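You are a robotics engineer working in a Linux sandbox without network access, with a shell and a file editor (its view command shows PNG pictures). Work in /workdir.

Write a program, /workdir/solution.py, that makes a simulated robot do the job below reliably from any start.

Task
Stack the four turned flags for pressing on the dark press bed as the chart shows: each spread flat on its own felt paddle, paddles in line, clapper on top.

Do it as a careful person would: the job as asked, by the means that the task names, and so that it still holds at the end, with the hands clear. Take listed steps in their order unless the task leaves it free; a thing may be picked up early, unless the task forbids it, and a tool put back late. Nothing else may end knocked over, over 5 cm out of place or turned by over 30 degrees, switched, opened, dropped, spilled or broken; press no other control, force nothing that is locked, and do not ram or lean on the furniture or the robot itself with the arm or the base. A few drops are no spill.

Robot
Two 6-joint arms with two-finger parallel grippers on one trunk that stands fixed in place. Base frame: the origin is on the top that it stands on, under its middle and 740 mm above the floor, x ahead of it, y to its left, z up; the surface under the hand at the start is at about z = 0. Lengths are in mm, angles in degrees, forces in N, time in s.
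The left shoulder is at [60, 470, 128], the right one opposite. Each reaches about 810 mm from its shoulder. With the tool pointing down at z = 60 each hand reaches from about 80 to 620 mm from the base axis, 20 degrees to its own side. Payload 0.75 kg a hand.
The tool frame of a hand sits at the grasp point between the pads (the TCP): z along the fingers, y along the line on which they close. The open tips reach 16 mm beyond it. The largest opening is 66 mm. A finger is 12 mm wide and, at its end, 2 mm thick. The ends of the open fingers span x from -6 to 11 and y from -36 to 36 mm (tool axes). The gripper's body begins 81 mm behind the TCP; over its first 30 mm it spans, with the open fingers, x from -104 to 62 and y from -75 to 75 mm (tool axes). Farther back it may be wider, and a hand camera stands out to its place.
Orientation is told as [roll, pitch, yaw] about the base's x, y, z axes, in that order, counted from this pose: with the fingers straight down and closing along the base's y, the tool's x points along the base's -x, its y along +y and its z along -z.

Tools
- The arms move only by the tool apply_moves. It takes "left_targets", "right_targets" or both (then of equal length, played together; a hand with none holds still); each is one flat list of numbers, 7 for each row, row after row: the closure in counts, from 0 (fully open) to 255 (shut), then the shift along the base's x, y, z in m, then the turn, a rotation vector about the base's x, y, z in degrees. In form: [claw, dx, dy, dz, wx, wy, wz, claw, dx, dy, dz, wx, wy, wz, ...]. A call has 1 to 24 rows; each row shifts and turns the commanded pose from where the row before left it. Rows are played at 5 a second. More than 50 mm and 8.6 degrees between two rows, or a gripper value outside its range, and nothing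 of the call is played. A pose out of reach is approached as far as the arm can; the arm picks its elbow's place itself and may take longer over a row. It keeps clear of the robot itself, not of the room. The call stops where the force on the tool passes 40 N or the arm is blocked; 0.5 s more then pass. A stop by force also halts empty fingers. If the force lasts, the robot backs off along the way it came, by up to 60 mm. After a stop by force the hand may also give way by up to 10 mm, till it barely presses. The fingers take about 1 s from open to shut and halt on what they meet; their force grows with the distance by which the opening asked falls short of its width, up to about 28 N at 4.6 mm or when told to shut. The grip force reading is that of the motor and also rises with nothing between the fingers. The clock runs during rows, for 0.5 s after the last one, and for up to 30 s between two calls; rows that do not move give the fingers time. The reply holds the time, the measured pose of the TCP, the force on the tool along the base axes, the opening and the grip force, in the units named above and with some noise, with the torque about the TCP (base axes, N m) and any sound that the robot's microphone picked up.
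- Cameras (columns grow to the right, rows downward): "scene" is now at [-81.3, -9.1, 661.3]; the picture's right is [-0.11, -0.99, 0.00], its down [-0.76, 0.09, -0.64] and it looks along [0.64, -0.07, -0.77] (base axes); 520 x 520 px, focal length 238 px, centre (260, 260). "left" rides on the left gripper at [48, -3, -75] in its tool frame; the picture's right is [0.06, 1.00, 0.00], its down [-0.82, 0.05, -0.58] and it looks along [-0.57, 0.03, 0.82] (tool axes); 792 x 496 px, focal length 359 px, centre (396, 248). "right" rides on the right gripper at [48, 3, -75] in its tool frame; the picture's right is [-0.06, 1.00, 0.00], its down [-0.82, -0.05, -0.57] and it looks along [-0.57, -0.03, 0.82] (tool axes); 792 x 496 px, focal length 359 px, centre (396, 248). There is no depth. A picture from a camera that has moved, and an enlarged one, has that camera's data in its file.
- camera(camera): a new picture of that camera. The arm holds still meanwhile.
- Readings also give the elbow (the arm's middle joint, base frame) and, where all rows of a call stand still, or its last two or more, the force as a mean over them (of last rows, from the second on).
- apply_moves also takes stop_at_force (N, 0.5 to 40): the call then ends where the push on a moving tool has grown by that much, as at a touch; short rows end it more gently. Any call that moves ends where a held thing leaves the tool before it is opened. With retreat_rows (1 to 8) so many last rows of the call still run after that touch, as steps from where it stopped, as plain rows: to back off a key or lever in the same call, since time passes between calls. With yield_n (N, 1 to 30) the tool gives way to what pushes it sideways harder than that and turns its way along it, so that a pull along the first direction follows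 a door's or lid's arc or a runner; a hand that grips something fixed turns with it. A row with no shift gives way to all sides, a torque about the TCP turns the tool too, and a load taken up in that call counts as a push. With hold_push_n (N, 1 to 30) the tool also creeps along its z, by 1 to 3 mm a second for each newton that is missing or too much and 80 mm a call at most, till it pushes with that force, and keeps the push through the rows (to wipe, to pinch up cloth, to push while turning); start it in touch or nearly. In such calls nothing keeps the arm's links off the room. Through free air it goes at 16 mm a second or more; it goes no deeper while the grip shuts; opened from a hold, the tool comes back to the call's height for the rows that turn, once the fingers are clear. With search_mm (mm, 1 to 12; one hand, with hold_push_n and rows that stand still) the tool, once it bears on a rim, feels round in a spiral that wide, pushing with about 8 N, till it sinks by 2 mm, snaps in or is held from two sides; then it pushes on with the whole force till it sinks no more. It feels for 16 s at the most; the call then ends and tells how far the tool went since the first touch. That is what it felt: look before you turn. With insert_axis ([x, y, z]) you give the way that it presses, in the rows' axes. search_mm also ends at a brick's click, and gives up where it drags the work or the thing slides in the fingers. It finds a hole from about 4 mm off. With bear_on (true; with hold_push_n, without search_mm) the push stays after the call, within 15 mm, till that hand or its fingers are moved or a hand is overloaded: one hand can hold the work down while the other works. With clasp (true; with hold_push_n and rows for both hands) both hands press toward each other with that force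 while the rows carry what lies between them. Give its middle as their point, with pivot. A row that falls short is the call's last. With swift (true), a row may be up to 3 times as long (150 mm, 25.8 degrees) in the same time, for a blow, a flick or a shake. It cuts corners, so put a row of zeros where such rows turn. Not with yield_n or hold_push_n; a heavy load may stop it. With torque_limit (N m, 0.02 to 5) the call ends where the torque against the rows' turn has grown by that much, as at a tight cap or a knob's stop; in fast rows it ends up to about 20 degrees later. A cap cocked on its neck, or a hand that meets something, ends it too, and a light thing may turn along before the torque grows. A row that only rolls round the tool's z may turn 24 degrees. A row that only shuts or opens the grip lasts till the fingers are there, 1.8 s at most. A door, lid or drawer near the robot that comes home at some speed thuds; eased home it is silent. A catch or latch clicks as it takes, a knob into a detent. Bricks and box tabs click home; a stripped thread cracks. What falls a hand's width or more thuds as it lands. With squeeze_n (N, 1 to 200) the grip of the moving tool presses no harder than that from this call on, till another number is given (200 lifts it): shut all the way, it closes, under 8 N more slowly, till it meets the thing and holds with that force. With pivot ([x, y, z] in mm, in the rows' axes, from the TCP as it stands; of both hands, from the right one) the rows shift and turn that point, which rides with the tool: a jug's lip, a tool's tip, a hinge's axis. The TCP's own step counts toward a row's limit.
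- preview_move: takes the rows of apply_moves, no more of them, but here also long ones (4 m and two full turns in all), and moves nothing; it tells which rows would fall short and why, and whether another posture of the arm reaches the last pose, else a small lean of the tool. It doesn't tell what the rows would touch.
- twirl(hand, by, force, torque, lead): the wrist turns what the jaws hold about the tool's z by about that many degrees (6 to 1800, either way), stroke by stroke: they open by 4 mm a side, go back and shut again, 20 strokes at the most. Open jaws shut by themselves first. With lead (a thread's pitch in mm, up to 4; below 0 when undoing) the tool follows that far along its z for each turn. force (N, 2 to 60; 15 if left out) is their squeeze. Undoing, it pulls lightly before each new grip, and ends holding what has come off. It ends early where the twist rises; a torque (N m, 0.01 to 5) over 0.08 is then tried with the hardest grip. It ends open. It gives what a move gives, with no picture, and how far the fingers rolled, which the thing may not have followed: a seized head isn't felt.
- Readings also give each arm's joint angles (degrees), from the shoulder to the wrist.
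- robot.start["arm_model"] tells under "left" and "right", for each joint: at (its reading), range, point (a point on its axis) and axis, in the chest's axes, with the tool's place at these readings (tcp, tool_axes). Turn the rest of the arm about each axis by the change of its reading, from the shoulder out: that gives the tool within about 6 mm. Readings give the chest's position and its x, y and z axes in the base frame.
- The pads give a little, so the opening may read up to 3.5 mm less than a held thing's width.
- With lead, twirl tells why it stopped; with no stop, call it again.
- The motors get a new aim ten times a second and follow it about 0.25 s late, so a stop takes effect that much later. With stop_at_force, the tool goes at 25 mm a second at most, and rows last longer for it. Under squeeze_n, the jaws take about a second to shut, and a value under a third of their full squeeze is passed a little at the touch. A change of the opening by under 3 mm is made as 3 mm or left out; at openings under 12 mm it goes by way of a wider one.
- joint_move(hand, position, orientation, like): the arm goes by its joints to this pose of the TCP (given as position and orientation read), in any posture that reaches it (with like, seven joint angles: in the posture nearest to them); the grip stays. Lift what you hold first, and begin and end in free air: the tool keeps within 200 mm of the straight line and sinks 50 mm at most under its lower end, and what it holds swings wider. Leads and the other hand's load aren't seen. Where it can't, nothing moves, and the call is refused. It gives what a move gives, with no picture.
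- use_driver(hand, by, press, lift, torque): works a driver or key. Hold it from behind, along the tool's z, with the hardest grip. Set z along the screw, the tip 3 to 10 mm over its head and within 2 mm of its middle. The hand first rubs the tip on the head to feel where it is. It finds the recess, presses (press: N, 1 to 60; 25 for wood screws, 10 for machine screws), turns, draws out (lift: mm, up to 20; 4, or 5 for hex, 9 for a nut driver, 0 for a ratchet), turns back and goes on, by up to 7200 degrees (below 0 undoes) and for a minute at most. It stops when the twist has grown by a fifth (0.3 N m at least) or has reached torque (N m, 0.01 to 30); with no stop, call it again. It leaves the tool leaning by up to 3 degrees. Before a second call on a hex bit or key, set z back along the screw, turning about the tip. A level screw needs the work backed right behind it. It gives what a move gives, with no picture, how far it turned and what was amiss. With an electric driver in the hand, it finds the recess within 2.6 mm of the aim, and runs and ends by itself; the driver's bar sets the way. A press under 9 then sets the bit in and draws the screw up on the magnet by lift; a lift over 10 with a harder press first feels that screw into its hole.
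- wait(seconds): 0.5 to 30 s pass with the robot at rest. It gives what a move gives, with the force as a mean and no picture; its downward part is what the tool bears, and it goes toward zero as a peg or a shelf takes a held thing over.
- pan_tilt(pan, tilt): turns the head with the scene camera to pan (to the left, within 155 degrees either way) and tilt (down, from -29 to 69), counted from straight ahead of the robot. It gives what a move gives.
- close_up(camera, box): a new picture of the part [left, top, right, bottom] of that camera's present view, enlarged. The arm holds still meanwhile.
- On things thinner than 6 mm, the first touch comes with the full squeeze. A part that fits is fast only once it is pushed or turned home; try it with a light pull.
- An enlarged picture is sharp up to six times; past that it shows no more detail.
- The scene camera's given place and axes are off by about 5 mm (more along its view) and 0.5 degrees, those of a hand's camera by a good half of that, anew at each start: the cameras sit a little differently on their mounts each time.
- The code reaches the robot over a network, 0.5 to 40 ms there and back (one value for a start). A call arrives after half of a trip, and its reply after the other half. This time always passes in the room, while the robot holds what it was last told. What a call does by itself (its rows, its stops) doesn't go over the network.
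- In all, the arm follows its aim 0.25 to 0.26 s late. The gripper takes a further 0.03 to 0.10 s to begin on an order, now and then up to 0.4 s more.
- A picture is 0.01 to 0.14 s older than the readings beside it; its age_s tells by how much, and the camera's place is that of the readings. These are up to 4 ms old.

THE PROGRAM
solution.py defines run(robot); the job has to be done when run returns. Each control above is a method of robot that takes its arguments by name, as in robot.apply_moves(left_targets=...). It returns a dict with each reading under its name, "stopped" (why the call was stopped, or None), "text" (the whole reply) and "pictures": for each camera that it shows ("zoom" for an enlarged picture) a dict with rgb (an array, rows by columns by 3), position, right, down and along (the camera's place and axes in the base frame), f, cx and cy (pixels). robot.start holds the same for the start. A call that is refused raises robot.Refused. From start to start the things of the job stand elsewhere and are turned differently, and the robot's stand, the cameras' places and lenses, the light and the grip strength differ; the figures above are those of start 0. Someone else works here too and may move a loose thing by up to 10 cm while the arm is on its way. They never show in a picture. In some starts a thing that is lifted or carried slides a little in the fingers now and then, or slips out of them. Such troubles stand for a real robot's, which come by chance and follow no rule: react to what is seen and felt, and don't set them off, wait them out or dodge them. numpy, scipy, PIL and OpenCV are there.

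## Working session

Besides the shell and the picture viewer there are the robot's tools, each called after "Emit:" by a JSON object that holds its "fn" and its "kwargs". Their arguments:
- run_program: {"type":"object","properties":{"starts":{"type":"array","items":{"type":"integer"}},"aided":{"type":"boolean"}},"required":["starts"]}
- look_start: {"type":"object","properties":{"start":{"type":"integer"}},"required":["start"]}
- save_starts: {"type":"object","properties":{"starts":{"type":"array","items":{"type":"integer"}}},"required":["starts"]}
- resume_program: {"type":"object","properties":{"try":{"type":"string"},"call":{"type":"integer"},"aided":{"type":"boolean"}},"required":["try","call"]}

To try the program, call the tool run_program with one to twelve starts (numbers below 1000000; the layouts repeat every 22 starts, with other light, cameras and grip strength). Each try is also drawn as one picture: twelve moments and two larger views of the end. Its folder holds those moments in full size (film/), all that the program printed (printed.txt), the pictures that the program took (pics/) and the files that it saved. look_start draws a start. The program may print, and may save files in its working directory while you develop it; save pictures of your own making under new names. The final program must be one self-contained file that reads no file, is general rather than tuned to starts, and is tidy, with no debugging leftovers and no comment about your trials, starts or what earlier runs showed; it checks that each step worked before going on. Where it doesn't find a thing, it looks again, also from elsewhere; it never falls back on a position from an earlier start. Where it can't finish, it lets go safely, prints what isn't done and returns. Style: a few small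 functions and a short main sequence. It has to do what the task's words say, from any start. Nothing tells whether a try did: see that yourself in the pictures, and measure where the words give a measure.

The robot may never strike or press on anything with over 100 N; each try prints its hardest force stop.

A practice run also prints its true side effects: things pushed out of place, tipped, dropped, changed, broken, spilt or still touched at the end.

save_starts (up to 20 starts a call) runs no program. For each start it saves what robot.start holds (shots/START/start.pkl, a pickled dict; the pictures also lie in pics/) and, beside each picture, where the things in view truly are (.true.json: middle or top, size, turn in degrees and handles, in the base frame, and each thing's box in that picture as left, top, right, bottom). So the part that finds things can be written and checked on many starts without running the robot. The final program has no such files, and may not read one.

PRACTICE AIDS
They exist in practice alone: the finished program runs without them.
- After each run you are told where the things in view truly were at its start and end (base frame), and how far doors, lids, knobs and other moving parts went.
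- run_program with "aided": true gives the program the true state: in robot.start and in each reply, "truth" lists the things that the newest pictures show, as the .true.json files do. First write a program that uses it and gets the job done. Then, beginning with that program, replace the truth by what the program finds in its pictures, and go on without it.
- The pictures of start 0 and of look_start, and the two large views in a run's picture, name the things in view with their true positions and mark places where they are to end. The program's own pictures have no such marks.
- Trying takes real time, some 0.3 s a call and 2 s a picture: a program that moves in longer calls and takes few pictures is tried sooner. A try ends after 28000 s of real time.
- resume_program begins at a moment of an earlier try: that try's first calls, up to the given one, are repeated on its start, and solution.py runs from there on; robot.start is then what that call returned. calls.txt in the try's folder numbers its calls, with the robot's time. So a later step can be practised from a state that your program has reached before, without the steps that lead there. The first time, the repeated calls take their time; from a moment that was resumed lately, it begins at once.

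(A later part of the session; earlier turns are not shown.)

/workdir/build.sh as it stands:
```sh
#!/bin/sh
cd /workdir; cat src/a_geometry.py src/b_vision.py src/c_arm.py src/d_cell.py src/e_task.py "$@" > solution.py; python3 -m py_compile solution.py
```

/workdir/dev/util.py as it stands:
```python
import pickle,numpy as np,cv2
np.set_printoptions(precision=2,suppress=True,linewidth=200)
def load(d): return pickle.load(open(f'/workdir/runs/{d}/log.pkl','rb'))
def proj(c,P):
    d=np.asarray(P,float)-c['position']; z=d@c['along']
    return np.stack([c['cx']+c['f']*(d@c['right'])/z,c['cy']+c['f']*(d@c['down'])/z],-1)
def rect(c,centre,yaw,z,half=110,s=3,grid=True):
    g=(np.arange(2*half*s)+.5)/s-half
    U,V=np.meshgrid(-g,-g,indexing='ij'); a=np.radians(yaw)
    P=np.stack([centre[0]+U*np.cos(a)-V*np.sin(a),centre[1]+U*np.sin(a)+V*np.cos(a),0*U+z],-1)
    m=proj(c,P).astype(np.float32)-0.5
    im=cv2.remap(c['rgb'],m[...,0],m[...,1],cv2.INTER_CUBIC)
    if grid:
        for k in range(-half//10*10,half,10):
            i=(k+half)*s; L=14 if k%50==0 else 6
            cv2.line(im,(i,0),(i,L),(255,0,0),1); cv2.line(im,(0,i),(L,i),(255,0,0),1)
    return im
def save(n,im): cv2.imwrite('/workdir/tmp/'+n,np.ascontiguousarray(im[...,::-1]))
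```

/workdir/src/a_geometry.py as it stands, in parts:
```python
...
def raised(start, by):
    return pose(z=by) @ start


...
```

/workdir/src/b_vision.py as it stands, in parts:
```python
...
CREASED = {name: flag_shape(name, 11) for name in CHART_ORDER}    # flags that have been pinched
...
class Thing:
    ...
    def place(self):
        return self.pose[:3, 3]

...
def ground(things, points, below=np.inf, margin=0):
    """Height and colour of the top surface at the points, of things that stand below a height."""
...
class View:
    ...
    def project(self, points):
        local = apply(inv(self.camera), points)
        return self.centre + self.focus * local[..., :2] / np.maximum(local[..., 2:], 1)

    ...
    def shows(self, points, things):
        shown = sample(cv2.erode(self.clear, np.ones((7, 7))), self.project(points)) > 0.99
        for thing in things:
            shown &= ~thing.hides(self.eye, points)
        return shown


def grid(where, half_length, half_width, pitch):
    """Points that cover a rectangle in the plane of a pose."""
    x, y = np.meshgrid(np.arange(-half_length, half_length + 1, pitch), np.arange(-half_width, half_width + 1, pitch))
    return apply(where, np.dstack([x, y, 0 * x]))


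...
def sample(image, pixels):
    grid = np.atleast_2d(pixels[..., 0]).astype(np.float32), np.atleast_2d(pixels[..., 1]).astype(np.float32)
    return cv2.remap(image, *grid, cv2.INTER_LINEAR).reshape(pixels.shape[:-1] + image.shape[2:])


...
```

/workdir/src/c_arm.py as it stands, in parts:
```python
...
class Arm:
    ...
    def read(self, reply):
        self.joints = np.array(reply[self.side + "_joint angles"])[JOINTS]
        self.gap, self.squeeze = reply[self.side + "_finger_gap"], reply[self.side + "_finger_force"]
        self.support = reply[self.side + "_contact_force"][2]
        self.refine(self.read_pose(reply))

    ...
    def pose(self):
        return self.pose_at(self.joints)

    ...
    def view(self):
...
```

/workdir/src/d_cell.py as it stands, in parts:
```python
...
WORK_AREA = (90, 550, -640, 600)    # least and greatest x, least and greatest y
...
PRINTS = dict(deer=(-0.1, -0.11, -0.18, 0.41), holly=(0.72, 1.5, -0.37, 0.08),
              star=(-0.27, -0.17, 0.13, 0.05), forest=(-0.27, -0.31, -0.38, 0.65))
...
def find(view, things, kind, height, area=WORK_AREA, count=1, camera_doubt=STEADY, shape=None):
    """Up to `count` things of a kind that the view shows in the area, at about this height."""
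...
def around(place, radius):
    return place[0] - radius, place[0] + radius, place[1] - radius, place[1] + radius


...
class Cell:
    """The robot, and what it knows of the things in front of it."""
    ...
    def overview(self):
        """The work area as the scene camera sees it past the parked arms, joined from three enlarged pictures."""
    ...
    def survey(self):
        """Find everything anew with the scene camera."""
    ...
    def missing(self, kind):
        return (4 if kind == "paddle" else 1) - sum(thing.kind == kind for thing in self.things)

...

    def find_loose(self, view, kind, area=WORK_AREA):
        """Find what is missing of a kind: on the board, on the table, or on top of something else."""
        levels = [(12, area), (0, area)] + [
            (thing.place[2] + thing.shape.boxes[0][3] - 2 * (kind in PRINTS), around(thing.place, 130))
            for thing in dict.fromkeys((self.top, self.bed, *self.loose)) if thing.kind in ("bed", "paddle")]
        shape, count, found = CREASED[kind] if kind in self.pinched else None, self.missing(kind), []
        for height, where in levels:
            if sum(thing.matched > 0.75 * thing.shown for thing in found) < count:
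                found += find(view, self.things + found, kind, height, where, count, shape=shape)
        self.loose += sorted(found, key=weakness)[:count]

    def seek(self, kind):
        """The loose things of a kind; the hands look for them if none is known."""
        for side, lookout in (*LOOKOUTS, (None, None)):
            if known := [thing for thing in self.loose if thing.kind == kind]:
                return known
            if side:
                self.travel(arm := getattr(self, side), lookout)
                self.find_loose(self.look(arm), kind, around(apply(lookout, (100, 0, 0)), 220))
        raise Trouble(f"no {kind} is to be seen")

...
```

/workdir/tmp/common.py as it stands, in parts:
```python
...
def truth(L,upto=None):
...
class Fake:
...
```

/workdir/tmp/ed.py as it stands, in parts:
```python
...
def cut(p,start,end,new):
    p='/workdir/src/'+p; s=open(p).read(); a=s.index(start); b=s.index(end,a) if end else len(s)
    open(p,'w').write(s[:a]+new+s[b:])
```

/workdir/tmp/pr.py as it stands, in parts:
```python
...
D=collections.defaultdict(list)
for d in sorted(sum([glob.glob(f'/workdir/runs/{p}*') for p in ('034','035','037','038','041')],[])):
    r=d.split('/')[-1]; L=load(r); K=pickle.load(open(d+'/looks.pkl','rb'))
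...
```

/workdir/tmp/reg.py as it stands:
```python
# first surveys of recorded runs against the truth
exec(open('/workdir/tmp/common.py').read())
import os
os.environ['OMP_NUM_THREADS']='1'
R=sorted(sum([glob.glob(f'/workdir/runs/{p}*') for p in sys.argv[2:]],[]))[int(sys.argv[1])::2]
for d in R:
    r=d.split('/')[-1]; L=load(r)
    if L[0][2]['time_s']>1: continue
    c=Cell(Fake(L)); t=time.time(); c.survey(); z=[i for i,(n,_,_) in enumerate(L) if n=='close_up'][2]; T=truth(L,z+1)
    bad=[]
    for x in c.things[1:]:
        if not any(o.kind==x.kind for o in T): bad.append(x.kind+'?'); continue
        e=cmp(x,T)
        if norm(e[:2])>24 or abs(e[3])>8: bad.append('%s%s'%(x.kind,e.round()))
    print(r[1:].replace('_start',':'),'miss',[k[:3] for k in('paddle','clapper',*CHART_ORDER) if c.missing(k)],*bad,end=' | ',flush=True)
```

```bash
cd /workdir && cat tmp/common.py; echo ------; cat tmp/r4.py; echo ------; cat tmp/rs.py; echo -----; cat tmp/sum.sh; echo ----; cat tmp/mkres.py; ls runs | tail -50 | tr '\n' ' '; df -h /workdir | tail -1
```

```text
import sys,time,glob; sys.path.insert(0,'/workdir/dev')
from util import load,save
for f in ('a_geometry','b_vision','c_arm'): exec(open(f'/workdir/src/{f}.py').read())
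np.set_printoptions(precision=1,suppress=True,linewidth=200)
def truth(L,upto=None):
    T={}
    for n,k,r in L[:upto]:
        for t in r.get('truth',[]):
            c=np.array(t['centre'],float); nm=t['name']
            if 'paddle' in nm: T[nm,round(c[1]/10)]=Thing('paddle',pose(c[0],c[1],c[2]-7,t['yaw']+90)@pose(18))
            elif 'bed' in nm: T[nm]=Thing('bed',pose(c[0],c[1],c[2]-12,t['yaw']))
            elif 'board' in nm: T[nm]=Thing('board',pose(c[0],c[1],0,t['yaw']+90))
            elif 'clapper' in nm: T[nm]=Thing('clapper',pose(c[0],c[1],c[2]-28,t['yaw']+90))
            elif 'flag' in nm:
                C=np.array(t['own_corners'][:3]); m=C.mean(0); d=m-C[2]; T[nm]=Thing(nm.split()[1],pose(m[0],m[1],0,np.degrees(np.arctan2(d[1],d[0]))))
    return list(T.values())
def mosaic(L):
    Z=[r['pictures']['zoom'] for n,k,r in L if n=='close_up'][:3]
    return dict(Z[0],rgb=np.hstack([z['rgb'] for z in Z]))
def draw(view,rgb,things):
    im=rgb.copy()
    for t in things:
        for u,v in view.project(outline(view,t,things)[:,:3]): cv2.circle(im,(int(u*8),int(v*8)),9,(255,0,255) if t.confirmed else (255,0,0),-1,cv2.LINE_AA,3)
    return im
SYM=dict(bed=90,clapper=180,board=180)
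def cmp(t,T):
    o=min([o for o in T if o.kind==t.kind],key=lambda o:norm(o.place-t.place)); return np.r_[t.place-o.place,wrapped(heading(t.pose)-heading(o.pose),SYM.get(t.kind,360)),tilt(t.pose)]
RUNS=['012_start0']+['013_start%d'%i for i in (1,4,9,12,14,16,19)]
exec(open('/workdir/src/d_cell.py').read()); exec(open('/workdir/src/e_task.py').read())
class Fake:
    def __init__(s,L): s.L=L; s.start=L[0][2]; s.z=[r for n,k,r in L if n=='close_up']
    def pan_tilt(s,**k): pass
    def camera(s,camera): return [r for n,k,r in s.L if n=='camera'][0] if camera=='scene' else s.pic
    def close_up(s,**k): return s.z.pop(0)
Cell.park=lambda s,a:None
------
exec(open('/workdir/tmp/st.py').read().split("def scores")[0])
r='038_start17'; L=load(r); K=pickle.load(open(f'/workdir/runs/{r}/looks.pkl','rb')); F=Fake(L); c=Cell(F); c.survey()
k=[k for k in K if k['call']==382][0]; T=things_of(k); c.board,c.bed,c.stack,c.loose=T[0],T[1],T[2:10],[]
F.z=[L[i][2] for i in (385,386,387)]; v=c.overview(); rgb=mosaic([L[i] for i in (385,386,387)])['rgb']
out=[]
for h in (12,0,88):
    for t in find(v,c.things,'clapper',h): print(h,t.place,t.matched,t.shown); out.append(t)
save('a.png',cv2.resize(draw(v,rgb,out),None,fx=.75,fy=.75,interpolation=cv2.INTER_AREA))
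------
# replay a survey of a run: rs.py run call(last close-up) [nstack]
exec(open('/workdir/tmp/common.py').read())
import pickle
r,call=sys.argv[1],int(sys.argv[2]); L=load(r); K=pickle.load(open(f'/workdir/runs/{r}/looks.pkl','rb'))
if L[0][2]['time_s']<1: F=Fake(L); c=Cell(F); c.survey()
else:
    S=pickle.load(open('/workdir/tmp/res.pkl','rb')); F=Fake(L); F.start=S['start']; c=Cell(F); c.scene_camera,c.tiles=S['cam'],S['tiles']
k=[k for k in K if k['call']<=call][-1]; T=[Thing(a,b,CREASED[a] if a in PRINTS and b[2,3]>20 else None) for a,b,_,_ in k['things']]; n=int(sys.argv[3])
c.board,c.bed,c.stack=T[0],T[1],T[2:2+n]; c.pinched={t.kind for t in T if t.kind in PRINTS and t.place[2]>20}
F.z=[L[i][2] for i in (call-2,call-1,call)]; rgb=mosaic([L[i] for i in (call-2,call-1,call)])['rgb']
_f=find
def find(view,things,kind,height,*a,**k):
    R=_f(view,things,kind,height,*a,**k)
    if R: print(' find',kind,round(height),[(t.place.round().astype(int).tolist(),round(heading(t.pose)),round(tilt(t.pose)),int(t.matched),int(t.shown)) for t in R])
    return R
c.survey(); print(len(c.stack),[t.kind[:3] for t in c.loose],c.juts_out())
save('a.png',cv2.resize(draw(c.last_view,rgb,c.things),None,fx=.85,fy=.85,interpolation=cv2.INTER_AREA))
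-----
#!/bin/bash
# brief account of runs
for d in /workdir/runs/$1*; do echo "== $(basename $d)"; grep -E "xx|!!|Error|slide |pat_|shift|smooth|clear_" $d/dev.txt | grep -v "xx add_layer\|xx move_flag\|xx move_rigid" | uniq -f2 | cut -c1-${2:-120} | head -${3:-30}; grep -E "VAR|length" $d/dev.txt | uniq | awk '{printf "%s ", ($3=="VAR")?"|"$5" "$4:$5}'; echo; grep DONE $d/dev.txt | tail -1; grep END $d/dev.txt; done
----
# state of the cell at a call of an earlier try, for resume_program
exec(open('/workdir/tmp/common.py').read())
import pickle
r,call=sys.argv[1],int(sys.argv[2]); L=load(r); K=pickle.load(open(f'/workdir/runs/{r}/looks.pkl','rb')); c=Cell(Fake(L)); c.survey()
k=[k for k in K if k['call']<=call][-1]; n=0
for l in open(f'/workdir/runs/{r}/dev.txt'):
    w=l.split()
    if len(w)>4 and w[2] in('DONE','survey') and int(w[0])<=call: n=int(w[4])
S={k_:v for k_,v in L[0][2].items()}
pickle.dump(dict(start=S,things=k['things'],n=n,cam=c.scene_camera,tiles=c.tiles),open('/workdir/tmp/res.pkl','wb'))
print(r,call,n,[t[0] for t in k['things']])
open('/workdir/dev/e18.py','w').write('import base64,zlib\nSTATE=%r\n'%__import__('base64').b64encode(__import__('zlib').compress(open('/workdir/tmp/res.pkl','rb').read()))+'''
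S=pickle.loads(zlib.decompress(base64.b64decode(STATE))); _init=Cell.__init__
def init(c,robot):
    robot.start=S['start']; _init(c,robot); r=robot.wait(seconds=0.5)
    for a in (c.left,c.right): a.read(r); a.forget_aim(); a.opening=66 if a.gap>60 else a.gap
    T=[Thing(a,b,CREASED[a] if a in PRINTS and b[2,3]>30 else None) for a,b,_,_ in S['things']]
    c.board,c.bed,c.stack,c.loose=T[0],T[1],T[2:2+S['n']],T[2+S['n']:]
    if S['n'] and T[1+S['n']].kind!=LAYERS[S['n']-1]: print('ORDER?')
    c.pinched={t.kind for t in c.stack if t.kind in PRINTS}; c.scene_camera,c.tiles,c.bed_pushed=S['cam'],S['tiles'],42
Cell.__init__=init
''')
032_start3 032_start4 032_start7 033_start25 033_start29 033_start3 033_start7 034_start0 034_start1 034_start18 034_start2 035_start1 035_start13 035_start14 035_start16 035_start19 035_start5 036_start14 036_start25 036_start29 036_start31 036_start34 036_start7 037_start10 037_start11 037_start13 037_start15 037_start17 037_start5 037_start6 037_start8 038_start10 038_start12 038_start15 038_start17 038_start6 038_start9 039_start10 039_start12 039_start8 039_start9 040_start10 040_start12 040_start8 040_start9 041_start17 041_start19 041_start3 041_start6 042_start19 /dev/vda        252G   11G   71G  13% /
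```

```bash
cd /workdir && head -c 1500 runs/041_start6/dev.txt; echo; grep -n "survey\|clapper" runs/041_start6/dev.txt | cut -c1-260 | head -20
```

```text
2 t5     move l (340 450 290|0 t0.0) n2 [ 0.8 -1.5 -6.8  0.4  0.6 -0.3] F [1. 1. 4.]
3 t6     move r (340 -450 290|0 t0.0) n1 [ 1.9 -0.2 -3.7 -0.2  0.7 -0.1] F [0. 0. 5.]
8 t7 survey stack 0 boa(341 44 -0|-1 t0.0) bed(324 -281 12|-22 t0.0) pad(300 -51 12|-0 t0.0) pad(301 79 12|-1 t0.0) pad(276 212 12|-9 t0.0) pad(294 404 12|79 t0.0) cla(272 203 25|171 t0.0) dee(389 -504 -0|-0 t0.0) hol(263 -394 -0|-3 t0.0) for(255 -517 -0|-18 t0.0)
9 t30     move r (280 -392 111|68 t0.0) n1 [-1.6  0.6 -2.5 -0.2  0.3  0.2] F [1. 0. 4.]
10 t30   look r [ 5.3 -4.8  2.4 -4.2 -0.9 -1.7] 206/214 bed 115/119 (325 -282 13|-22 t0.3) err[4 0 1|-1] T0 
11 t34     move r (281 -392 61|68 t0.0) n1 [-0.5 -0.4 -1.8  0.2  0.1  0.1] F [1. 2. 3.]
12 t34   look r [-1.5 -1.2 -0.3 -0.2 -0.1  0. ] 93/96 bed 108/109 (325 -281 13|-22 t0.0) err[4 1 1|-1] T0 
13 t36     move r (279 -397 55|68 t22.0) n1 [-0.5  0.6 -0.9  0.4  0.5 -0.5] F [ 7.  0. -1.]
14 t37     move r (281 -392 35|68 t22.0) n1 [ 0.8  0.6  1.  -0.1  0.   0.3] F [ 0. -1.  6.]
15 t39     move r (302 -339 39|68 t22.0) n1 [ 1.5  2.3  2.2  0.1 -0.3 -0.1] F [-7. -7.  1.]
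16 t40     move r (291 -367 49|68 t22.0) n1 [-1.8 -2.7 -2.1 -0.1  0.4 -0.3] F [ 8.  2. -2.]
17 t42     move r (284 -386 106|69 t22.2) n1 [ 0.8 -0.3  0.3 -0.2  0.2 -0. ] F [ 1.  2. -6.]
18 t45     move r (340 -450 290|0 t0.0) n1 [ 1.4 -0.6  1.6 -0.7  0.   0. ] F [-7.  0. -6.]
21 t45 survey stack 0 boa(341 44 -0|-1 t0.0) bed(336 -243 12|-22 t0.0) pad(299 -51 12|-0 t0.0) pad(275 212 12|-9 t0.0) p
3:8 t7 survey stack 0 boa(341 44 -0|-1 t0.0) bed(324 -281 12|-22 t0.0) pad(300 -51 12|-0 t0.0) pad(301 79 12|-1 t0.0) pad(276 212 12|-9 t0.0) pad(294 404 12|79 t0.0) cla(272 203 25|171 t0.0) dee(389 -504 -0|-0 t0.0) hol(263 -394 -0|-3 t0.0) for(255 -517 -0|-18
14:21 t45 survey stack 0 boa(341 44 -0|-1 t0.0) bed(336 -243 12|-22 t0.0) pad(299 -51 12|-0 t0.0) pad(275 212 12|-9 t0.0) pad(300 79 12|-0 t0.0) pad(294 404 12|79 t0.0) cla(447 12 12|90 t0.0) dee(389 -504 -0|-0 t0.0) hol(263 -394 -0|-3 t0.1) sta(391 -393 0|-0 
354:304 t391 move_rigid right clapper (447 12 12|90 t0.0) grip (-7 0 52|0 t24.0) to (345 -243 88|160 t0.0)
356:306 t394   look r [-0.8 -1.2 -1.7 -0.  -0.2  0.1] 376/434 clapper 57/63 (446 12 12|89 t0.0) err[5 -0 0|-1] T0 
359:309 t395   look r [-0.5 -1.8  0.4 -0.1 -0.2  0. ] 371/429 clapper 48/56 (446 12 12|89 t0.0) err[5 0 -0|-1] T0 
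363:314 t401   look r [-1.7 -1.8  0.2 -0.1 -0.1  0.1] 256/314 clapper 48/56 (448 10 111|89 t0.5) err[5 -2 -0|-1] T0 
366:316 t404   look r [-0.2 -1.5 -0.6  0.1 -0.2 -0. ] 225/283 clapper 48/56 (345 -245 117|160 t0.6) err[4 -3 -1|-0] T1 
369:319 t406   look r [-0.6 -2.5  0.2  0.1 -0.1 -0. ] 238/296 clapper 48/56 (345 -247 102|160 t0.1) err[3 -1 -1|-0] T1 
379:330 t416   look r [-11.1  -4.8 -16.1   0.1   0.6   0.2] 300/381 clapper 40/54 (348 -248 88|160 t0.0) err[7 -3 -1|0] T0 
381:330 t416 DONE clapper 9
384:336 t424 survey stack 9 boa(341 44 -0|-1 t0.0) bed(336 -244 12|-21 t0.0) pad(345 -246 36|-21 t0.0) dee(367 -251 47|-34 t0.0) pad(344 -245 49|-21 t0.0) hol(357 -251 60|-21 t0.0) pad(345 -244 62|-20 t0.0) sta(357 -246 73|-22 t0.0) pad(345 -243 75|-20 t0.0) f
```

```bash
cd /workdir && cat > tmp/cl.py <<'EOF'
exec(open('/workdir/tmp/common.py').read())
import pickle
R=sorted(sum([glob.glob(f'/workdir/runs/{p}*') for p in sys.argv[2:]],[]))[int(sys.argv[1])::2]
def hue(view,thing,things):
    inner=grid(raised(thing.pose,30),44,40,8).reshape(-1,3); inner=inner[view.shows(inner,things)]
    ring=grid(pose(*thing.place[:2]),160,160,10).reshape(-1,3); h,col=ground(things,ring); ring[:,2]=h; ok=view.shows(ring,things+[thing])
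    table=np.median(sample(view.colours,view.project(ring[ok]))-col[ok],0)
    return np.median(sample(view.colours,view.project(inner)),0)-table
for d in R:
    r=d.split('/')[-1]; L=load(r)
    if L[0][2]['time_s']>1: continue
    F=Fake(L); c=Cell(F); c.survey(); Z=[i for i,(n,_,_) in enumerate(L) if n=='close_up']
    out=[]
    for which in (0,1):
        if which:
            K=pickle.load(open(d+'/looks.pkl','rb')); k=K[-1]; T=[Thing(a,b,CREASED[a] if a in PRINTS and b[2,3]>20 else None) for a,b,_,_ in k['things']]
            c.board,c.bed=T[:2]; c.stack=[t for t in T[2:] if t.kind!='clapper']; c.loose=[]
            F.z=[L[i][2] for i in Z[-3:]]; v=c.overview(); z=Z[-1]
        else: v=c.last_view; c.loose=[t for t in c.loose if t.kind=='paddle']; z=Z[2]
        T=[t for t in truth(L[z-2:z+1]) if t.kind=='clapper']
        levels=[(12,WORK_AREA),(0,WORK_AREA)]+[(t.place[2]+t.shape.boxes[0][3],around(t.place,130)) for t in dict.fromkeys((c.top,c.bed,*c.loose))]
        for h,a in levels:
            for t in find(v,c.things,'clapper',h,a):
                e=norm((t.place-T[0].place)[:2]) if T else -1
                out.append('%s%.0f %d/%d %s'%('T' if 0<e<22 and abs(h-T[0].place[2])<7 else 'n' if e<80 else 'F',h,t.matched,t.shown,' '.join('%.2f'%x for x in hue(v,t,c.things))))
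    print(r[1:].replace('_start',':'),' | '.join(out),flush=True)
EOF
export OMP_NUM_THREADS=1; (python3 tmp/cl.py 0 034 035 037 038 041 > tmp/o0.txt 2>&1 & python3 tmp/cl.py 1 034 035 037 038 041 > tmp/o1.txt 2>&1; wait); cat tmp/o0.txt tmp/o1.txt | cut -c1-260
```

```text
34:0 T12 84/84 0.22 0.20 -0.12 | n25 59/84 0.22 0.19 -0.13 | F25 64/84 -0.42 -0.22 -0.12 | F25 64/84 -0.42 -0.22 -0.12 | T88 75/84 0.16 0.16 -0.05 | F36 48/64 0.12 0.21 -0.29
34:18 T12 74/84 0.24 0.19 -0.12 | F25 64/84 -0.42 -0.22 -0.12 | n25 84/84 0.23 0.19 -0.12 | F25 64/84 -0.42 -0.22 -0.12 | T88 72/84 0.15 0.15 -0.07
35:1 T12 82/84 0.24 0.19 -0.11 | n25 83/84 0.22 0.18 -0.12 | F25 64/84 -0.42 -0.22 -0.11 | T88 66/84 0.10 0.13 -0.02 | F36 43/52 -0.01 0.15 -0.31
35:14 T12 78/84 0.17 0.17 -0.10 | F25 64/84 -0.42 -0.22 -0.11 | n25 65/84 0.17 0.16 -0.10 | T88 78/84 0.14 0.15 -0.05 | n36 34/45 0.06 0.15 -0.28
35:19 T12 83/84 0.23 0.19 -0.12 | F36 59/84 0.01 0.15 -0.17 | F25 56/84 -0.42 -0.22 -0.10 | F25 56/84 -0.42 -0.22 -0.10 | T88 65/84 0.14 0.16 -0.04 | n36 34/46 -0.08 0.07 -0.23
37:10 T12 72/84 0.21 0.19 -0.11 | F36 47/62 0.00 0.16 -0.18 | n25 66/84 0.20 0.18 -0.13 | F25 64/84 -0.43 -0.23 -0.11 | T88 63/84 0.12 0.15 -0.04
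37:13 T12 76/84 0.24 0.20 -0.13 | n25 60/84 0.23 0.19 -0.14 | n25 60/84 0.23 0.19 -0.14 | F25 64/84 -0.41 -0.22 -0.11 | T88 64/84 0.14 0.15 -0.05 | n36 43/54 0.05 0.16 -0.30
37:17 T12 84/84 0.22 0.18 -0.11 | n25 83/84 0.21 0.18 -0.12 | F25 64/84 -0.42 -0.23 -0.10 | F0 42/61 0.08 0.05 -0.07
Traceback (most recent call last):
  File "/workdir/tmp/cl.py", line 16, in <module>
    K=pickle.load(open(d+'/looks.pkl','rb')); k=K[-1]; T=[Thing(a,b,CREASED[a] if a in PRINTS and b[2,3]>20 else None) for a,b,_,_ in k['things']]
                                                ~^^^^
IndexError: list index out of range
34:1 T12 82/84 0.24 0.19 -0.11 | n25 83/84 0.22 0.18 -0.12 | F25 64/84 -0.42 -0.22 -0.11 | T12 83/84 0.21 0.19 -0.13 | F36 43/54 -0.02 0.13 -0.28
34:2 T12 60/84 0.23 0.19 -0.11 | F36 60/84 -0.01 0.15 -0.19 | n25 84/84 0.22 0.18 -0.12 | T88 68/84 0.12 0.14 -0.05 | F36 42/54 0.07 0.17 -0.27
35:13 T12 77/84 0.24 0.19 -0.13 | F25 64/84 -0.41 -0.22 -0.11 | n25 60/84 0.23 0.19 -0.14 | n25 60/84 0.23 0.19 -0.14 | T12 77/84 0.22 0.19 -0.13 | n25 56/84 0.22 0.18 -0.14
35:16 T12 69/84 0.16 0.17 -0.11 | F25 64/84 -0.49 -0.23 -0.11 | n25 74/84 0.16 0.17 -0.11 | F25 64/84 -0.49 -0.23 -0.11 | T88 65/84 -0.00 0.03 -0.05
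35:5 T12 75/84 0.20 0.17 -0.11 | n25 66/84 0.20 0.17 -0.11 | F25 64/84 -0.43 -0.23 -0.11 | T12 75/84 0.19 0.17 -0.11 | F25 64/84 -0.43 -0.23 -0.10
37:11 T12 61/84 0.23 0.19 -0.11 | F36 56/62 0.04 0.18 -0.19 | F25 64/84 -0.42 -0.22 -0.11 | T88 70/84 0.12 0.14 -0.03
Traceback (most recent call last):
  File "/workdir/tmp/cl.py", line 16, in <module>
    K=pickle.load(open(d+'/looks.pkl','rb')); k=K[-1]; T=[Thing(a,b,CREASED[a] if a in PRINTS and b[2,3]>20 else None) for a,b,_,_ in k['things']]
                                                ~^^^^
IndexError: list index out of range
```

```bash
cd /workdir && cat > tmp/cl2.py <<'EOF'
exec(open('/workdir/tmp/common.py').read())
import pickle
R=sorted(sum([glob.glob(f'/workdir/runs/{p}*') for p in sys.argv[2:]],[]))[int(sys.argv[1])::2]
n=0
for d in R:
    r=d.split('/')[-1]; L=load(r)
    if L[0][2]['time_s']>1: continue
    K=pickle.load(open(d+'/looks.pkl','rb'))
    if not K: continue
    F=Fake(L); c=Cell(F); c.survey(); Z=[i for i,(n_,_,_) in enumerate(L) if n_=='close_up']; out=[]
    for z in Z[5::3]:
        k=[k for k in K if k['call']<z]
        if not k: continue
        T=[Thing(a,b,CREASED[a] if a in PRINTS and b[2,3]>20 else None) for a,b,_,_ in k[-1]['things']]
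        c.board,c.bed=T[:2]; c.stack=[t for t in T[2:] if t.kind!='clapper' and t.place[2]>30]; c.loose=[t for t in T[2:] if t.kind!='clapper' and t.place[2]<30]
        if not c.stack: continue
        F.z=[L[i][2] for i in (z-2,z-1,z)]; v=c.overview(); n+=1
        tr=[t for t in truth(L[z-2:z+1]) if t.kind=='clapper']; on=tr and tr[0].place[2]>40
        top=max([t for t in c.stack if t.kind=='paddle'],key=lambda t:t.place[2])
        res=[(h,t) for h,a in ([(12,WORK_AREA),(0,WORK_AREA)] if on else [])+[(top.place[2]+13,around(top.place,130))] for t in find(v,c.things,'clapper',h,a)]
        if on or res: out.append(('ON ' if on else 'off ')+' '.join('%.0f:%d/%d'%(h,t.matched,t.shown) for h,t in res))
    print(r[1:].replace('_start',':'),' | '.join(out),end=' ;; ',flush=True)
print(n)
EOF
export OMP_NUM_THREADS=1; (python3 tmp/cl2.py 0 034 035 037 038 041 > tmp/o0.txt 2>&1 & python3 tmp/cl2.py 1 034 035 037 038 041 > tmp/o1.txt 2>&1; wait); cat tmp/o0.txt tmp/o1.txt | cut -c1-1260
```

```text
34:0 ON 88:75/84 ;; 34:18 ON 88:72/84 ;; 35:1 ON 88:66/84 ;; 35:14 ON 88:78/84 ;; 35:19 ON 88:65/84 ;; 37:10 ON 88:63/84 ;; 37:13 ON 88:64/84 ;; 37:17 ON 0:42/61 ;; 38:10 ON 88:65/84 ;; 38:15 ON 88:78/84 ;; 38:6  ;; 41:17 ON 0:43/61 88:67/84 ;; 41:3 ON 88:78/84 ;; 27
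34:1  ;; 34:2 ON 88:68/84 ;; 35:13  ;; 35:16 ON 88:65/84 ;; 35:5  ;; 37:11 ON 88:70/84 ;; 37:5 ON 88:77/84 ;; 37:8 ON 88:74/84 ;; 38:12 ON 88:62/84 ;; 38:17 ON 0:40/61 88:63/84 | ON 0:41/61 88:62/84 | ON 12:55/84 0:42/61 88:62/84 | ON 0:44/61 88:63/84 ;; 38:9 ON 88:75/84 | ON 88:74/84 ;; 41:19 ON 88:68/84 ;; 41:6 ON 88:75/84 ;; 30
```

```bash
cd /workdir && cat > tmp/p.py <<'EOF'
exec(open('tmp/ed.py').read())
cut('src/d_cell.py','    def find_loose(','    def seek(','''    def find_loose(self, view, kind, area=WORK_AREA):
        """Find what is missing of a kind: on the board, on the table, or on top of something else."""
        bases = [thing for thing in dict.fromkeys((self.top, self.bed, *self.loose)) if thing.kind in ("bed", "paddle")]
        if kind == "clapper":    # its outline would also fit the bare bed, or a paddle on the board
            bases = [thing for thing in bases if thing.place[2] > 30]
        levels = [(12, area), (0, area)] + [
            (base.place[2] + base.shape.boxes[0][3] - 2 * (kind in PRINTS), around(base.place, 130)) for base in bases]
        shape, count, found = CREASED[kind] if kind in self.pinched else None, self.missing(kind), []
        for height, where in levels:
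            if sum(thing.matched > 0.75 * thing.shown for thing in found) < count:
                found += find(view, self.things + found, kind, height, where, count, shape=shape)
        self.loose += sorted(found, key=weakness)[:count]

''')
EOF
cat tmp/ed.py; python3 tmp/p.py; sed -n '/def find_loose/,/def adopt/p' src/d_cell.py | head -30
export OMP_NUM_THREADS=1; (python3 tmp/reg.py 0 034 035 037 038 041 > tmp/o0.txt 2>&1 & python3 tmp/reg.py 1 034 035 037 038 041 > tmp/o1.txt 2>&1; wait); cat tmp/o0.txt tmp/o1.txt
```

```text
def sub(p,*pairs):
    p='/workdir/src/'+p; s=open(p).read()
    for a,b in pairs:
        assert s.count(a)==1,(p,a,s.count(a))
        s=s.replace(a,b)
    open(p,'w').write(s)
def cut(p,start,end,new):
    p='/workdir/src/'+p; s=open(p).read(); a=s.index(start); b=s.index(end,a) if end else len(s)
    open(p,'w').write(s[:a]+new+s[b:])
    def find_loose(self, view, kind, area=WORK_AREA):
        """Find what is missing of a kind: on the board, on the table, or on top of something else."""
        levels = [(12, area), (0, area)] + [
            (thing.place[2] + thing.shape.boxes[0][3] - 2 * (kind in PRINTS), around(thing.place, 130))
            for thing in dict.fromkeys((self.top, self.bed, *self.loose)) if thing.kind in ("bed", "paddle")]
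        shape, count, found = CREASED[kind] if kind in self.pinched else None, self.missing(kind), []
        for height, where in levels:
            if sum(thing.matched > 0.75 * thing.shown for thing in found) < count:
                found += find(view, self.things + found, kind, height, where, count, shape=shape)
        self.loose += sorted(found, key=weakness)[:count]

    def seek(self, kind):
        """The loose things of a kind; the hands look for them if none is known."""
        for side, lookout in (*LOOKOUTS, (None, None)):
            if known := [thing for thing in self.loose if thing.kind == kind]:
                return known
            if side:
                self.travel(arm := getattr(self, side), lookout)
                self.find_loose(self.look(arm), kind, around(apply(lookout, (100, 0, 0)), 220))
        raise Trouble(f"no {kind} is to be seen")

    def adopt(self, poses):
34:0 miss ['sta'] | 34:18 miss ['sta'] holly[ -0.  -5.   0. 138.   0.] | 35:1 miss ['sta'] | 35:14 miss [] | 35:19 miss [] | 37:10 miss [] | 37:13 miss ['sta'] | 37:17 miss [] | 37:6 miss ['sta'] clapper[-169.  192.   13.   81.    0.] | 38:10 miss [] | 38:15 miss [] | 38:6 miss ['sta'] | 41:17 miss [] | 41:3 miss [] | 34:1 miss ['sta'] | 34:2 miss [] | 35:13 miss ['sta'] | 35:16 miss ['sta'] | 35:5 miss ['hol', 'sta'] | 37:11 miss [] clapper[-181. -406.   24.   81.    0.] | 37:15 miss [] clapper[-140.  193.   13.   89.    0.] | 37:5 miss ['hol', 'sta'] | 37:8 miss [] | 38:12 miss [] | 38:17 miss [] | 38:9 miss [] | 41:19 miss [] | 41:6 miss ['sta'] clapper[-169.  191.   13.   81.    0.] | Traceback (most recent call last):
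  File "/workdir/tmp/p.py", line 2, in <module>
    cut('src/d_cell.py','    def find_loose(','    def seek(','''    def find_loose(self, view, kind, area=WORK_AREA):
    ~~~^^^^^^^^^^^^^^^^^^^^^^^^^^^^^^^^^^^^^^^^^^^^^^^^^^^^^^^^^^^^^^^^^^^^^^^^^^^^^^^^^^^^^^^^^^^^^^^^^^^^^^^^^^^^^^^
            """Find what is missing of a kind: on the board, on the table, or on top of something else."""
            ^^^^^^^^^^^^^^^^^^^^^^^^^^^^^^^^^^^^^^^^^^^^^^^^^^^^^^^^^^^^^^^^^^^^^^^^^^^^^^^^^^^^^^^^^^^^^^
    ...<10 lines>...
    
    
    ''')
    ^^^^
  File "<string>", line 8, in cut
FileNotFoundError: [Errno 2] No such file or directory: '/workdir/src/src/d_cell.py'
```

```bash
cd /workdir && sed -i "s#cut('src/d_cell.py'#cut('d_cell.py'#" tmp/p.py && python3 tmp/p.py && export OMP_NUM_THREADS=1 && (python3 tmp/reg.py 0 034 035 037 038 041 > tmp/o0.txt 2>&1 & python3 tmp/reg.py 1 034 035 037 038 041 > tmp/o1.txt 2>&1; wait); cat tmp/o0.txt tmp/o1.txt; echo; python3 tmp/mkres.py 038_start6 232; ./build.sh dev/hook.py dev/e18.py; sed -n 228,236p runs/038_start6/calls.txt | cut -c1-100
```

```text
34:0 miss ['sta'] | 34:18 miss ['sta'] holly[ -0.  -5.   0. 138.   0.] | 35:1 miss ['sta'] | 35:14 miss [] | 35:19 miss [] | 37:10 miss [] | 37:13 miss ['sta'] | 37:17 miss [] | 37:6 miss ['sta'] | 38:10 miss [] | 38:15 miss [] | 38:6 miss ['sta'] | 41:17 miss [] | 41:3 miss [] | 34:1 miss ['sta'] | 34:2 miss [] | 35:13 miss ['sta'] | 35:16 miss ['sta'] | 35:5 miss ['hol', 'sta'] | 37:11 miss [] | 37:15 miss [] | 37:5 miss ['hol', 'sta'] | 37:8 miss [] | 38:12 miss [] | 38:17 miss [] | 38:9 miss [] | 41:19 miss [] | 41:6 miss ['sta'] | 
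038_start6 232 6 ['board', 'bed', 'paddle', 'deer', 'paddle', 'holly', 'paddle', 'star', 'paddle', 'clapper', 'forest']
228 297.5 s apply_moves
229 298.6 s apply_moves
230 300.2 s apply_moves
231 301.1 s apply_moves
232 301.1 s camera
233 305.6 s apply_moves
234 309.6 s apply_moves
235 310.3 s apply_moves
236 310.3 s camera
```

Emit:
{"fn": "resume_program", "kwargs": {"try": "038_start6", "call": 232, "aided": true}}

```text
start 6: the program ran to its end; ended at 717 s after 281 calls; force stops 0; side effects: none; picture: runs/043_start6/film.png
truly, at the start (base frame, mm): felt paddle middle [276.0, -53.0, 19.0], turned -90.0 degrees; felt paddle middle [277.0, 77.0, 19.0], turned -90.0 degrees; felt paddle middle [251.0, 212.0, 19.0], turned -99.0 degrees; felt paddle middle [283.0, 382.0, 19.0], turned -10.0 degrees; turned deer flag middle [394.0, -505.0, 1.0], its own corners [[420.0, -543.0, 1.0], [420.0, -467.0, 1.0], [320.0, -505.0, 1.0], [320.0, -505.0, 1.0]], 100% lying open; turned holly flag middle [267.0, -396.0, 1.0], its own corners [[291.0, -435.0, 1.0], [294.0, -360.0, 1.0], [194.0, -393.0, 0.0], [194.0, -393.0, 0.0]], 100% lying open; turned star flag middle [395.0, -394.0, 1.0], its own corners [[422.0, -432.0, 1.0], [421.0, -356.0, 1.0], [322.0, -394.0, 0.0], [322.0, -394.0, 0.0]], 100% lying open; turned forest flag middle [259.0, -521.0, 1.0], its own corners [[272.0, -564.0, 1.0], [296.0, -493.0, 1.0], [189.0, -499.0, 0.0], [189.0, -499.0, 0.0]], 100% lying open; wooden clapper middle [441.0, 12.0, 40.0], turned 0.0 degrees; dark press bed middle [321.0, -282.0, 24.0], turned 159.0 degrees; blue project board middle [337.0, 42.0, 6.0], turned -90.0 degrees; pressing chart middle [624.0, 35.0, 133.0], turned -91.0 degrees
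truly, at the end (base frame, mm): felt paddle middle [325.0, -255.0, 43.0], turned -108.0 degrees; felt paddle middle [325.0, -255.0, 56.0], turned -108.0 degrees; felt paddle middle [507.0, -272.0, 17.0], turned -45.0 degrees; felt paddle middle [258.0, -1.0, 19.0], turned -90.0 degrees; turned holly flag middle [358.0, -266.0, 63.0], its own corners [[364.0, -312.0, 62.0], [398.0, -246.0, 62.0], [295.0, -231.0, 62.0], [295.0, -231.0, 62.0]], 100% lying open; turned star flag middle [543.0, -241.0, 21.0], its own corners [[585.0, -251.0, 15.0], [537.0, -198.0, 25.0], [488.0, -286.0, 25.0], [488.0, -286.0, 25.0]], 100% lying open; turned forest flag middle [259.0, -521.0, 1.0], its own corners [[272.0, -564.0, 1.0], [296.0, -493.0, 1.0], [189.0, -499.0, 0.0], [189.0, -499.0, 0.0]], 100% lying open; wooden clapper middle [442.0, 12.0, 40.0], turned 0.0 degrees; dark press bed middle [332.0, -248.0, 24.0], turned 158.0 degrees
Looking again: the paddle doesn't come to sit on the stack
Looking again: no hand can get at the paddle
Looking again: no hand can get at the paddle
Looking again: no hand can get at the paddle
Looking again: no hand can get at the paddle
Looking again: no hand can get at the paddle
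Looking again: no hand can get at the paddle
Not stacked: paddle, star, paddle, forest, clapper
```

```bash
cd /workdir && grep -v "step\|    move\|press" runs/043_start6/dev.txt | cut -c1-250 | head -70
```

```text
7 t308 survey stack 0 boa(341 44 -0|-1 t0.0) bed(335 -247 12|-22 t0.0) hol(325 -259 60|-46 t0.0) pad(317 -256 36|-35 t0.0) pad(279 2 12|-0 t0.0) pad(519 -256 10|45 t6.7) cla(444 13 12|89 t0.0) sta(539 -243 21|40 t0.0) for(252 -515 -0|-18 t0.1)
7 t308 shift_bed 42 (335 -247 12|-22 t0.0)
7 t308   seated False [-21.8 -15.1   0.    0.    0.  -12.5]
7 t308 inspect paddle
9 t341   look r [ 7.8 -0.2 -0.8 -3.  -2.1 -2.5] 392/436 paddle 138/145 (312 -254 47|-35 t1.2) err[4 -1 -2|-1] T0 
9 t341   seated False [-26.6 -14.4  11.3  -1.2   0.2 -12.6]
9 t341   seated False [-26.6 -14.4  11.3  -1.2   0.2 -12.6]
9 t341 move_rigid right paddle (312 -254 47|-35 t1.2) grip (-82 0 19|0 t0.0) to (342 -251 36|-22 t0.0)
11 t342   look r [-1.4  1.1  0.5 -0.1 -0.2  0.4] 370/429 paddle 163/180 (310 -253 48|-35 t0.3) err[3 -0 -1|-1] T0 
13 t344   look r [ 0.9  0.3  0.  -0.1  0.1  0.1] 280/353 paddle 130/167 (310 -253 49|-35 t0.4) err[2 0 0|-1] T0 
16 t347   hold gap 29.2
18 t348   look r [ 1.4 -0.1  1.2 -0.1 -0.   0.1] 158/196 paddle 28/28 (309 -254 76|-35 t0.4) err[2 1 1|-0] T0 
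18 t348   grip change [0.7 0.2 0.2 0.  0.4 0.3] gap 29.2
20 t350   look r [ 0.4 -0.6 -0.3 -0.   0.1  0.1] 178/209 paddle 28/28 (346 -252 78|-22 t0.2) err[2 0 1|-0] T1 
20 t350   grip change [-0.  0.  0.  0.  0. -0.] gap 29.2
23 t352   look r [ 0.8  0.8  0.1 -0.   0.2  0.2] 184/215 paddle 28/28 (343 -251 51|-22 t0.1) err[2 -0 1|-0] T0 
23 t352   grip change [ 0. -0.  0. -0. -0. -0.] gap 29.2
33 t361   look r [ 0.4  0.1 -0.3  0.1  0.1  0. ] 366/412 paddle 170/175 (346 -253 48|-22 t0.7) err[4 0 -1|-1] T0 
33 t361   seated False [ 3.5 -1.5 12.  -0.1 -0.7  0.6]
33 t361   seated False [ 3.5 -1.5 12.  -0.1 -0.7  0.6]
33 t361 move_rigid right paddle (346 -253 48|-22 t0.7) grip (-82 0 19|0 t0.0) to (343 -251 36|-22 t0.0)
35 t362   look r [0.4 0.1 0.5 0.1 0.  0.1] 390/435 paddle 172/179 (345 -253 48|-22 t0.7) err[4 0 -1|-1] T0 
37 t363   look r [ 0.7 -0.2  0.9 -0.   0.1  0. ] 336/376 paddle 147/167 (345 -253 49|-22 t0.7) err[3 0 -0|-1] T0 
40 t367   hold gap 29.2
42 t368   look r [ 0.4 -0.3 -0.2 -0.1  0.   0. ] 177/208 paddle 27/27 (345 -255 77|-22 t1.1) err[4 0 1|-0] T0 
42 t368   grip change [ 0.3  0.1 -0.   0.   0.4  0.3] gap 29.2
44 t368   look r [ 0.5 -0.2  0.4 -0.1  0.1  0.1] 180/211 paddle 27/27 (344 -251 77|-22 t0.2) err[3 0 -0|-0] T1 
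44 t368   grip change [ 0. -0.  0. -0. -0. -0.] gap 29.2
46 t370   look r [0.7 0.7 0.2 0.  0.1 0.2] 183/214 paddle 27/27 (344 -251 50|-22 t0.3) err[3 1 0|-0] T1 
46 t370   grip change [ 0.  0.  0. -0.  0.  0.] gap 29.2
54 t377   look r [0.5 0.2 0.  0.1 0.1 0. ] 388/429 paddle 162/176 (343 -252 48|-22 t0.3) err[4 0 -1|-0] T0 
54 t377   seated False [ 0.5 -1.9 12.1  0.2 -0.2  0.1]
54 t377   seated False [ 0.5 -1.9 12.1  0.2 -0.2  0.1]
54 t377 move_rigid right paddle (343 -252 48|-22 t0.3) grip (-82 0 19|0 t0.0) to (343 -250 36|-22 t0.0)
56 t378   look r [0.1 0.2 0.3 0.1 0.1 0.1] 400/445 paddle 174/180 (343 -252 48|-22 t0.5) err[4 1 -1|-0] T0 
58 t380   look r [ 0.7 -0.2  1.1 -0.   0.   0. ] 338/380 paddle 148/168 (343 -253 49|-22 t0.6) err[4 0 -0|-0] T0 
61 t383   hold gap 29.2
63 t384   look r [ 0.4 -0.3 -0.3 -0.   0.1 -0. ] 179/210 paddle 27/27 (343 -254 76|-23 t1.0) err[4 -0 1|-1] T0 
63 t384   grip change [ 0.2  0.1 -0.   0.   0.3  0.2] gap 29.2
65 t385   look r [ 0.5 -0.2  0.4  0.   0.1  0. ] 178/209 paddle 27/27 (343 -250 78|-22 t0.2) err[4 0 -0|-1] T1 
65 t385   grip change [ 0.  0.  0.  0. -0. -0.] gap 29.2
67 t387   look r [ 0.8  0.6  0.5 -0.   0.1  0.1] 182/213 paddle 27/27 (344 -251 50|-22 t0.4) err[3 0 -1|-0] T1 
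67 t387   grip change [ 0.  0.  0. -0.  0. -0.] gap 29.2
77 t395   look r [ 0.3 -0.2 -0.6  0.  -0.   0. ] 370/413 paddle 168/175 (344 -254 48|-22 t0.7) err[4 -0 -1|0] T0 
77 t395   seated False [ 1.5 -2.6 12.   0.  -0.7  0.1]
77 t395   seated False [ 1.5 -2.6 12.   0.  -0.7  0.1]
77 t395 move_rigid right paddle (344 -254 48|-22 t0.7) grip (-82 0 19|0 t0.0) to (344 -251 36|-22 t0.0)
79 t397   look r [0.3 0.4 0.4 0.1 0.  0. ] 395/438 paddle 174/180 (344 -254 48|-22 t0.6) err[4 0 -1|-0] T0 
81 t398   look r [ 0.8 -0.   0.6 -0.   0.   0. ] 324/378 paddle 146/167 (344 -254 49|-22 t0.6) err[4 -0 -0|-0] T0 
84 t401   hold gap 29.2
86 t402   look r [ 0.1 -0.2 -0.2 -0.   0.   0. ] 178/209 paddle 27/27 (343 -254 75|-22 t1.0) err[4 0 0|0] T0 
86 t402   grip change [ 0.2  0.   0.   0.   0.2 -0. ] gap 29.2
88 t403   look r [ 0.4 -0.3  0.3 -0.   0.1  0. ] 180/211 paddle 27/27 (343 -251 78|-22 t0.2) err[4 -0 -0|-0] T1 
88 t403   grip change [-0. -0.  0. -0. -0.  0.] gap 29.2
90 t405   look r [0.3 0.6 0.3 0.  0.1 0.2] 185/216 paddle 27/27 (344 -251 50|-22 t0.2) err[3 0 0|-0] T1 
90 t405   grip change [ 0.  0.  0. -0.  0.  0.] gap 29.2
98 t412   look r [ 0.4  0.4  0.   0.1 -0.   0. ] 383/424 paddle 162/176 (343 -253 48|-21 t0.5) err[4 1 -1|0] T0 
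98 t412   seated False [ 0.1 -3.  12.   0.3 -0.4  1.1]
98 t412   seated False [ 0.1 -3.  12.   0.3 -0.4  1.1]
98 t412 move_rigid right paddle (343 -253 48|-21 t0.5) grip (-82 0 19|0 t0.0) to (344 -250 36|-22 t0.0)
100 t413   look r [ 0.2  0.1  0.3 -0.   0.1  0. ] 395/440 paddle 157/175 (342 -253 49|-21 t0.6) err[4 1 -0|0] T0 
102 t414   look r [ 0.4 -0.1  0.8  0.   0.1  0. ] 334/380 paddle 149/169 (342 -254 49|-21 t0.6) err[3 1 -0|0] T0 
105 t418   hold gap 29.2
107 t419   look r [ 0.4 -0.2 -0.1 -0.   0.1  0.1] 177/208 paddle 26/26 (342 -254 76|-21 t0.9) err[5 1 0|-0] T0 
107 t419   grip change [0.3 0.1 0.  0.  0.4 0.3] gap 29.2
109 t420   look r [ 0.4  0.1  0.5 -0.   0.1  0. ] 180/211 paddle 26/26 (344 -251 78|-22 t0.2) err[3 0 -0|-0] T1 
109 t420   grip change [ 0. -0.  0. -0.  0. -0.] gap 29.2
111 t421   look r [0.7 0.7 0.4 0.  0.1 0.1] 192/223 paddle 26/26 (345 -251 50|-22 t0.2) err[4 -0 0|-0] T1 
111 t421   grip change [-0.  0. -0.  0.  0.  0.] gap 29.2
121 t430   look r [ 0.5 -0.3 -0.2  0.   0.  -0.1] 372/416 paddle 168/176 (344 -254 48|-22 t0.8) err[5 0 -1|0] T0 
```

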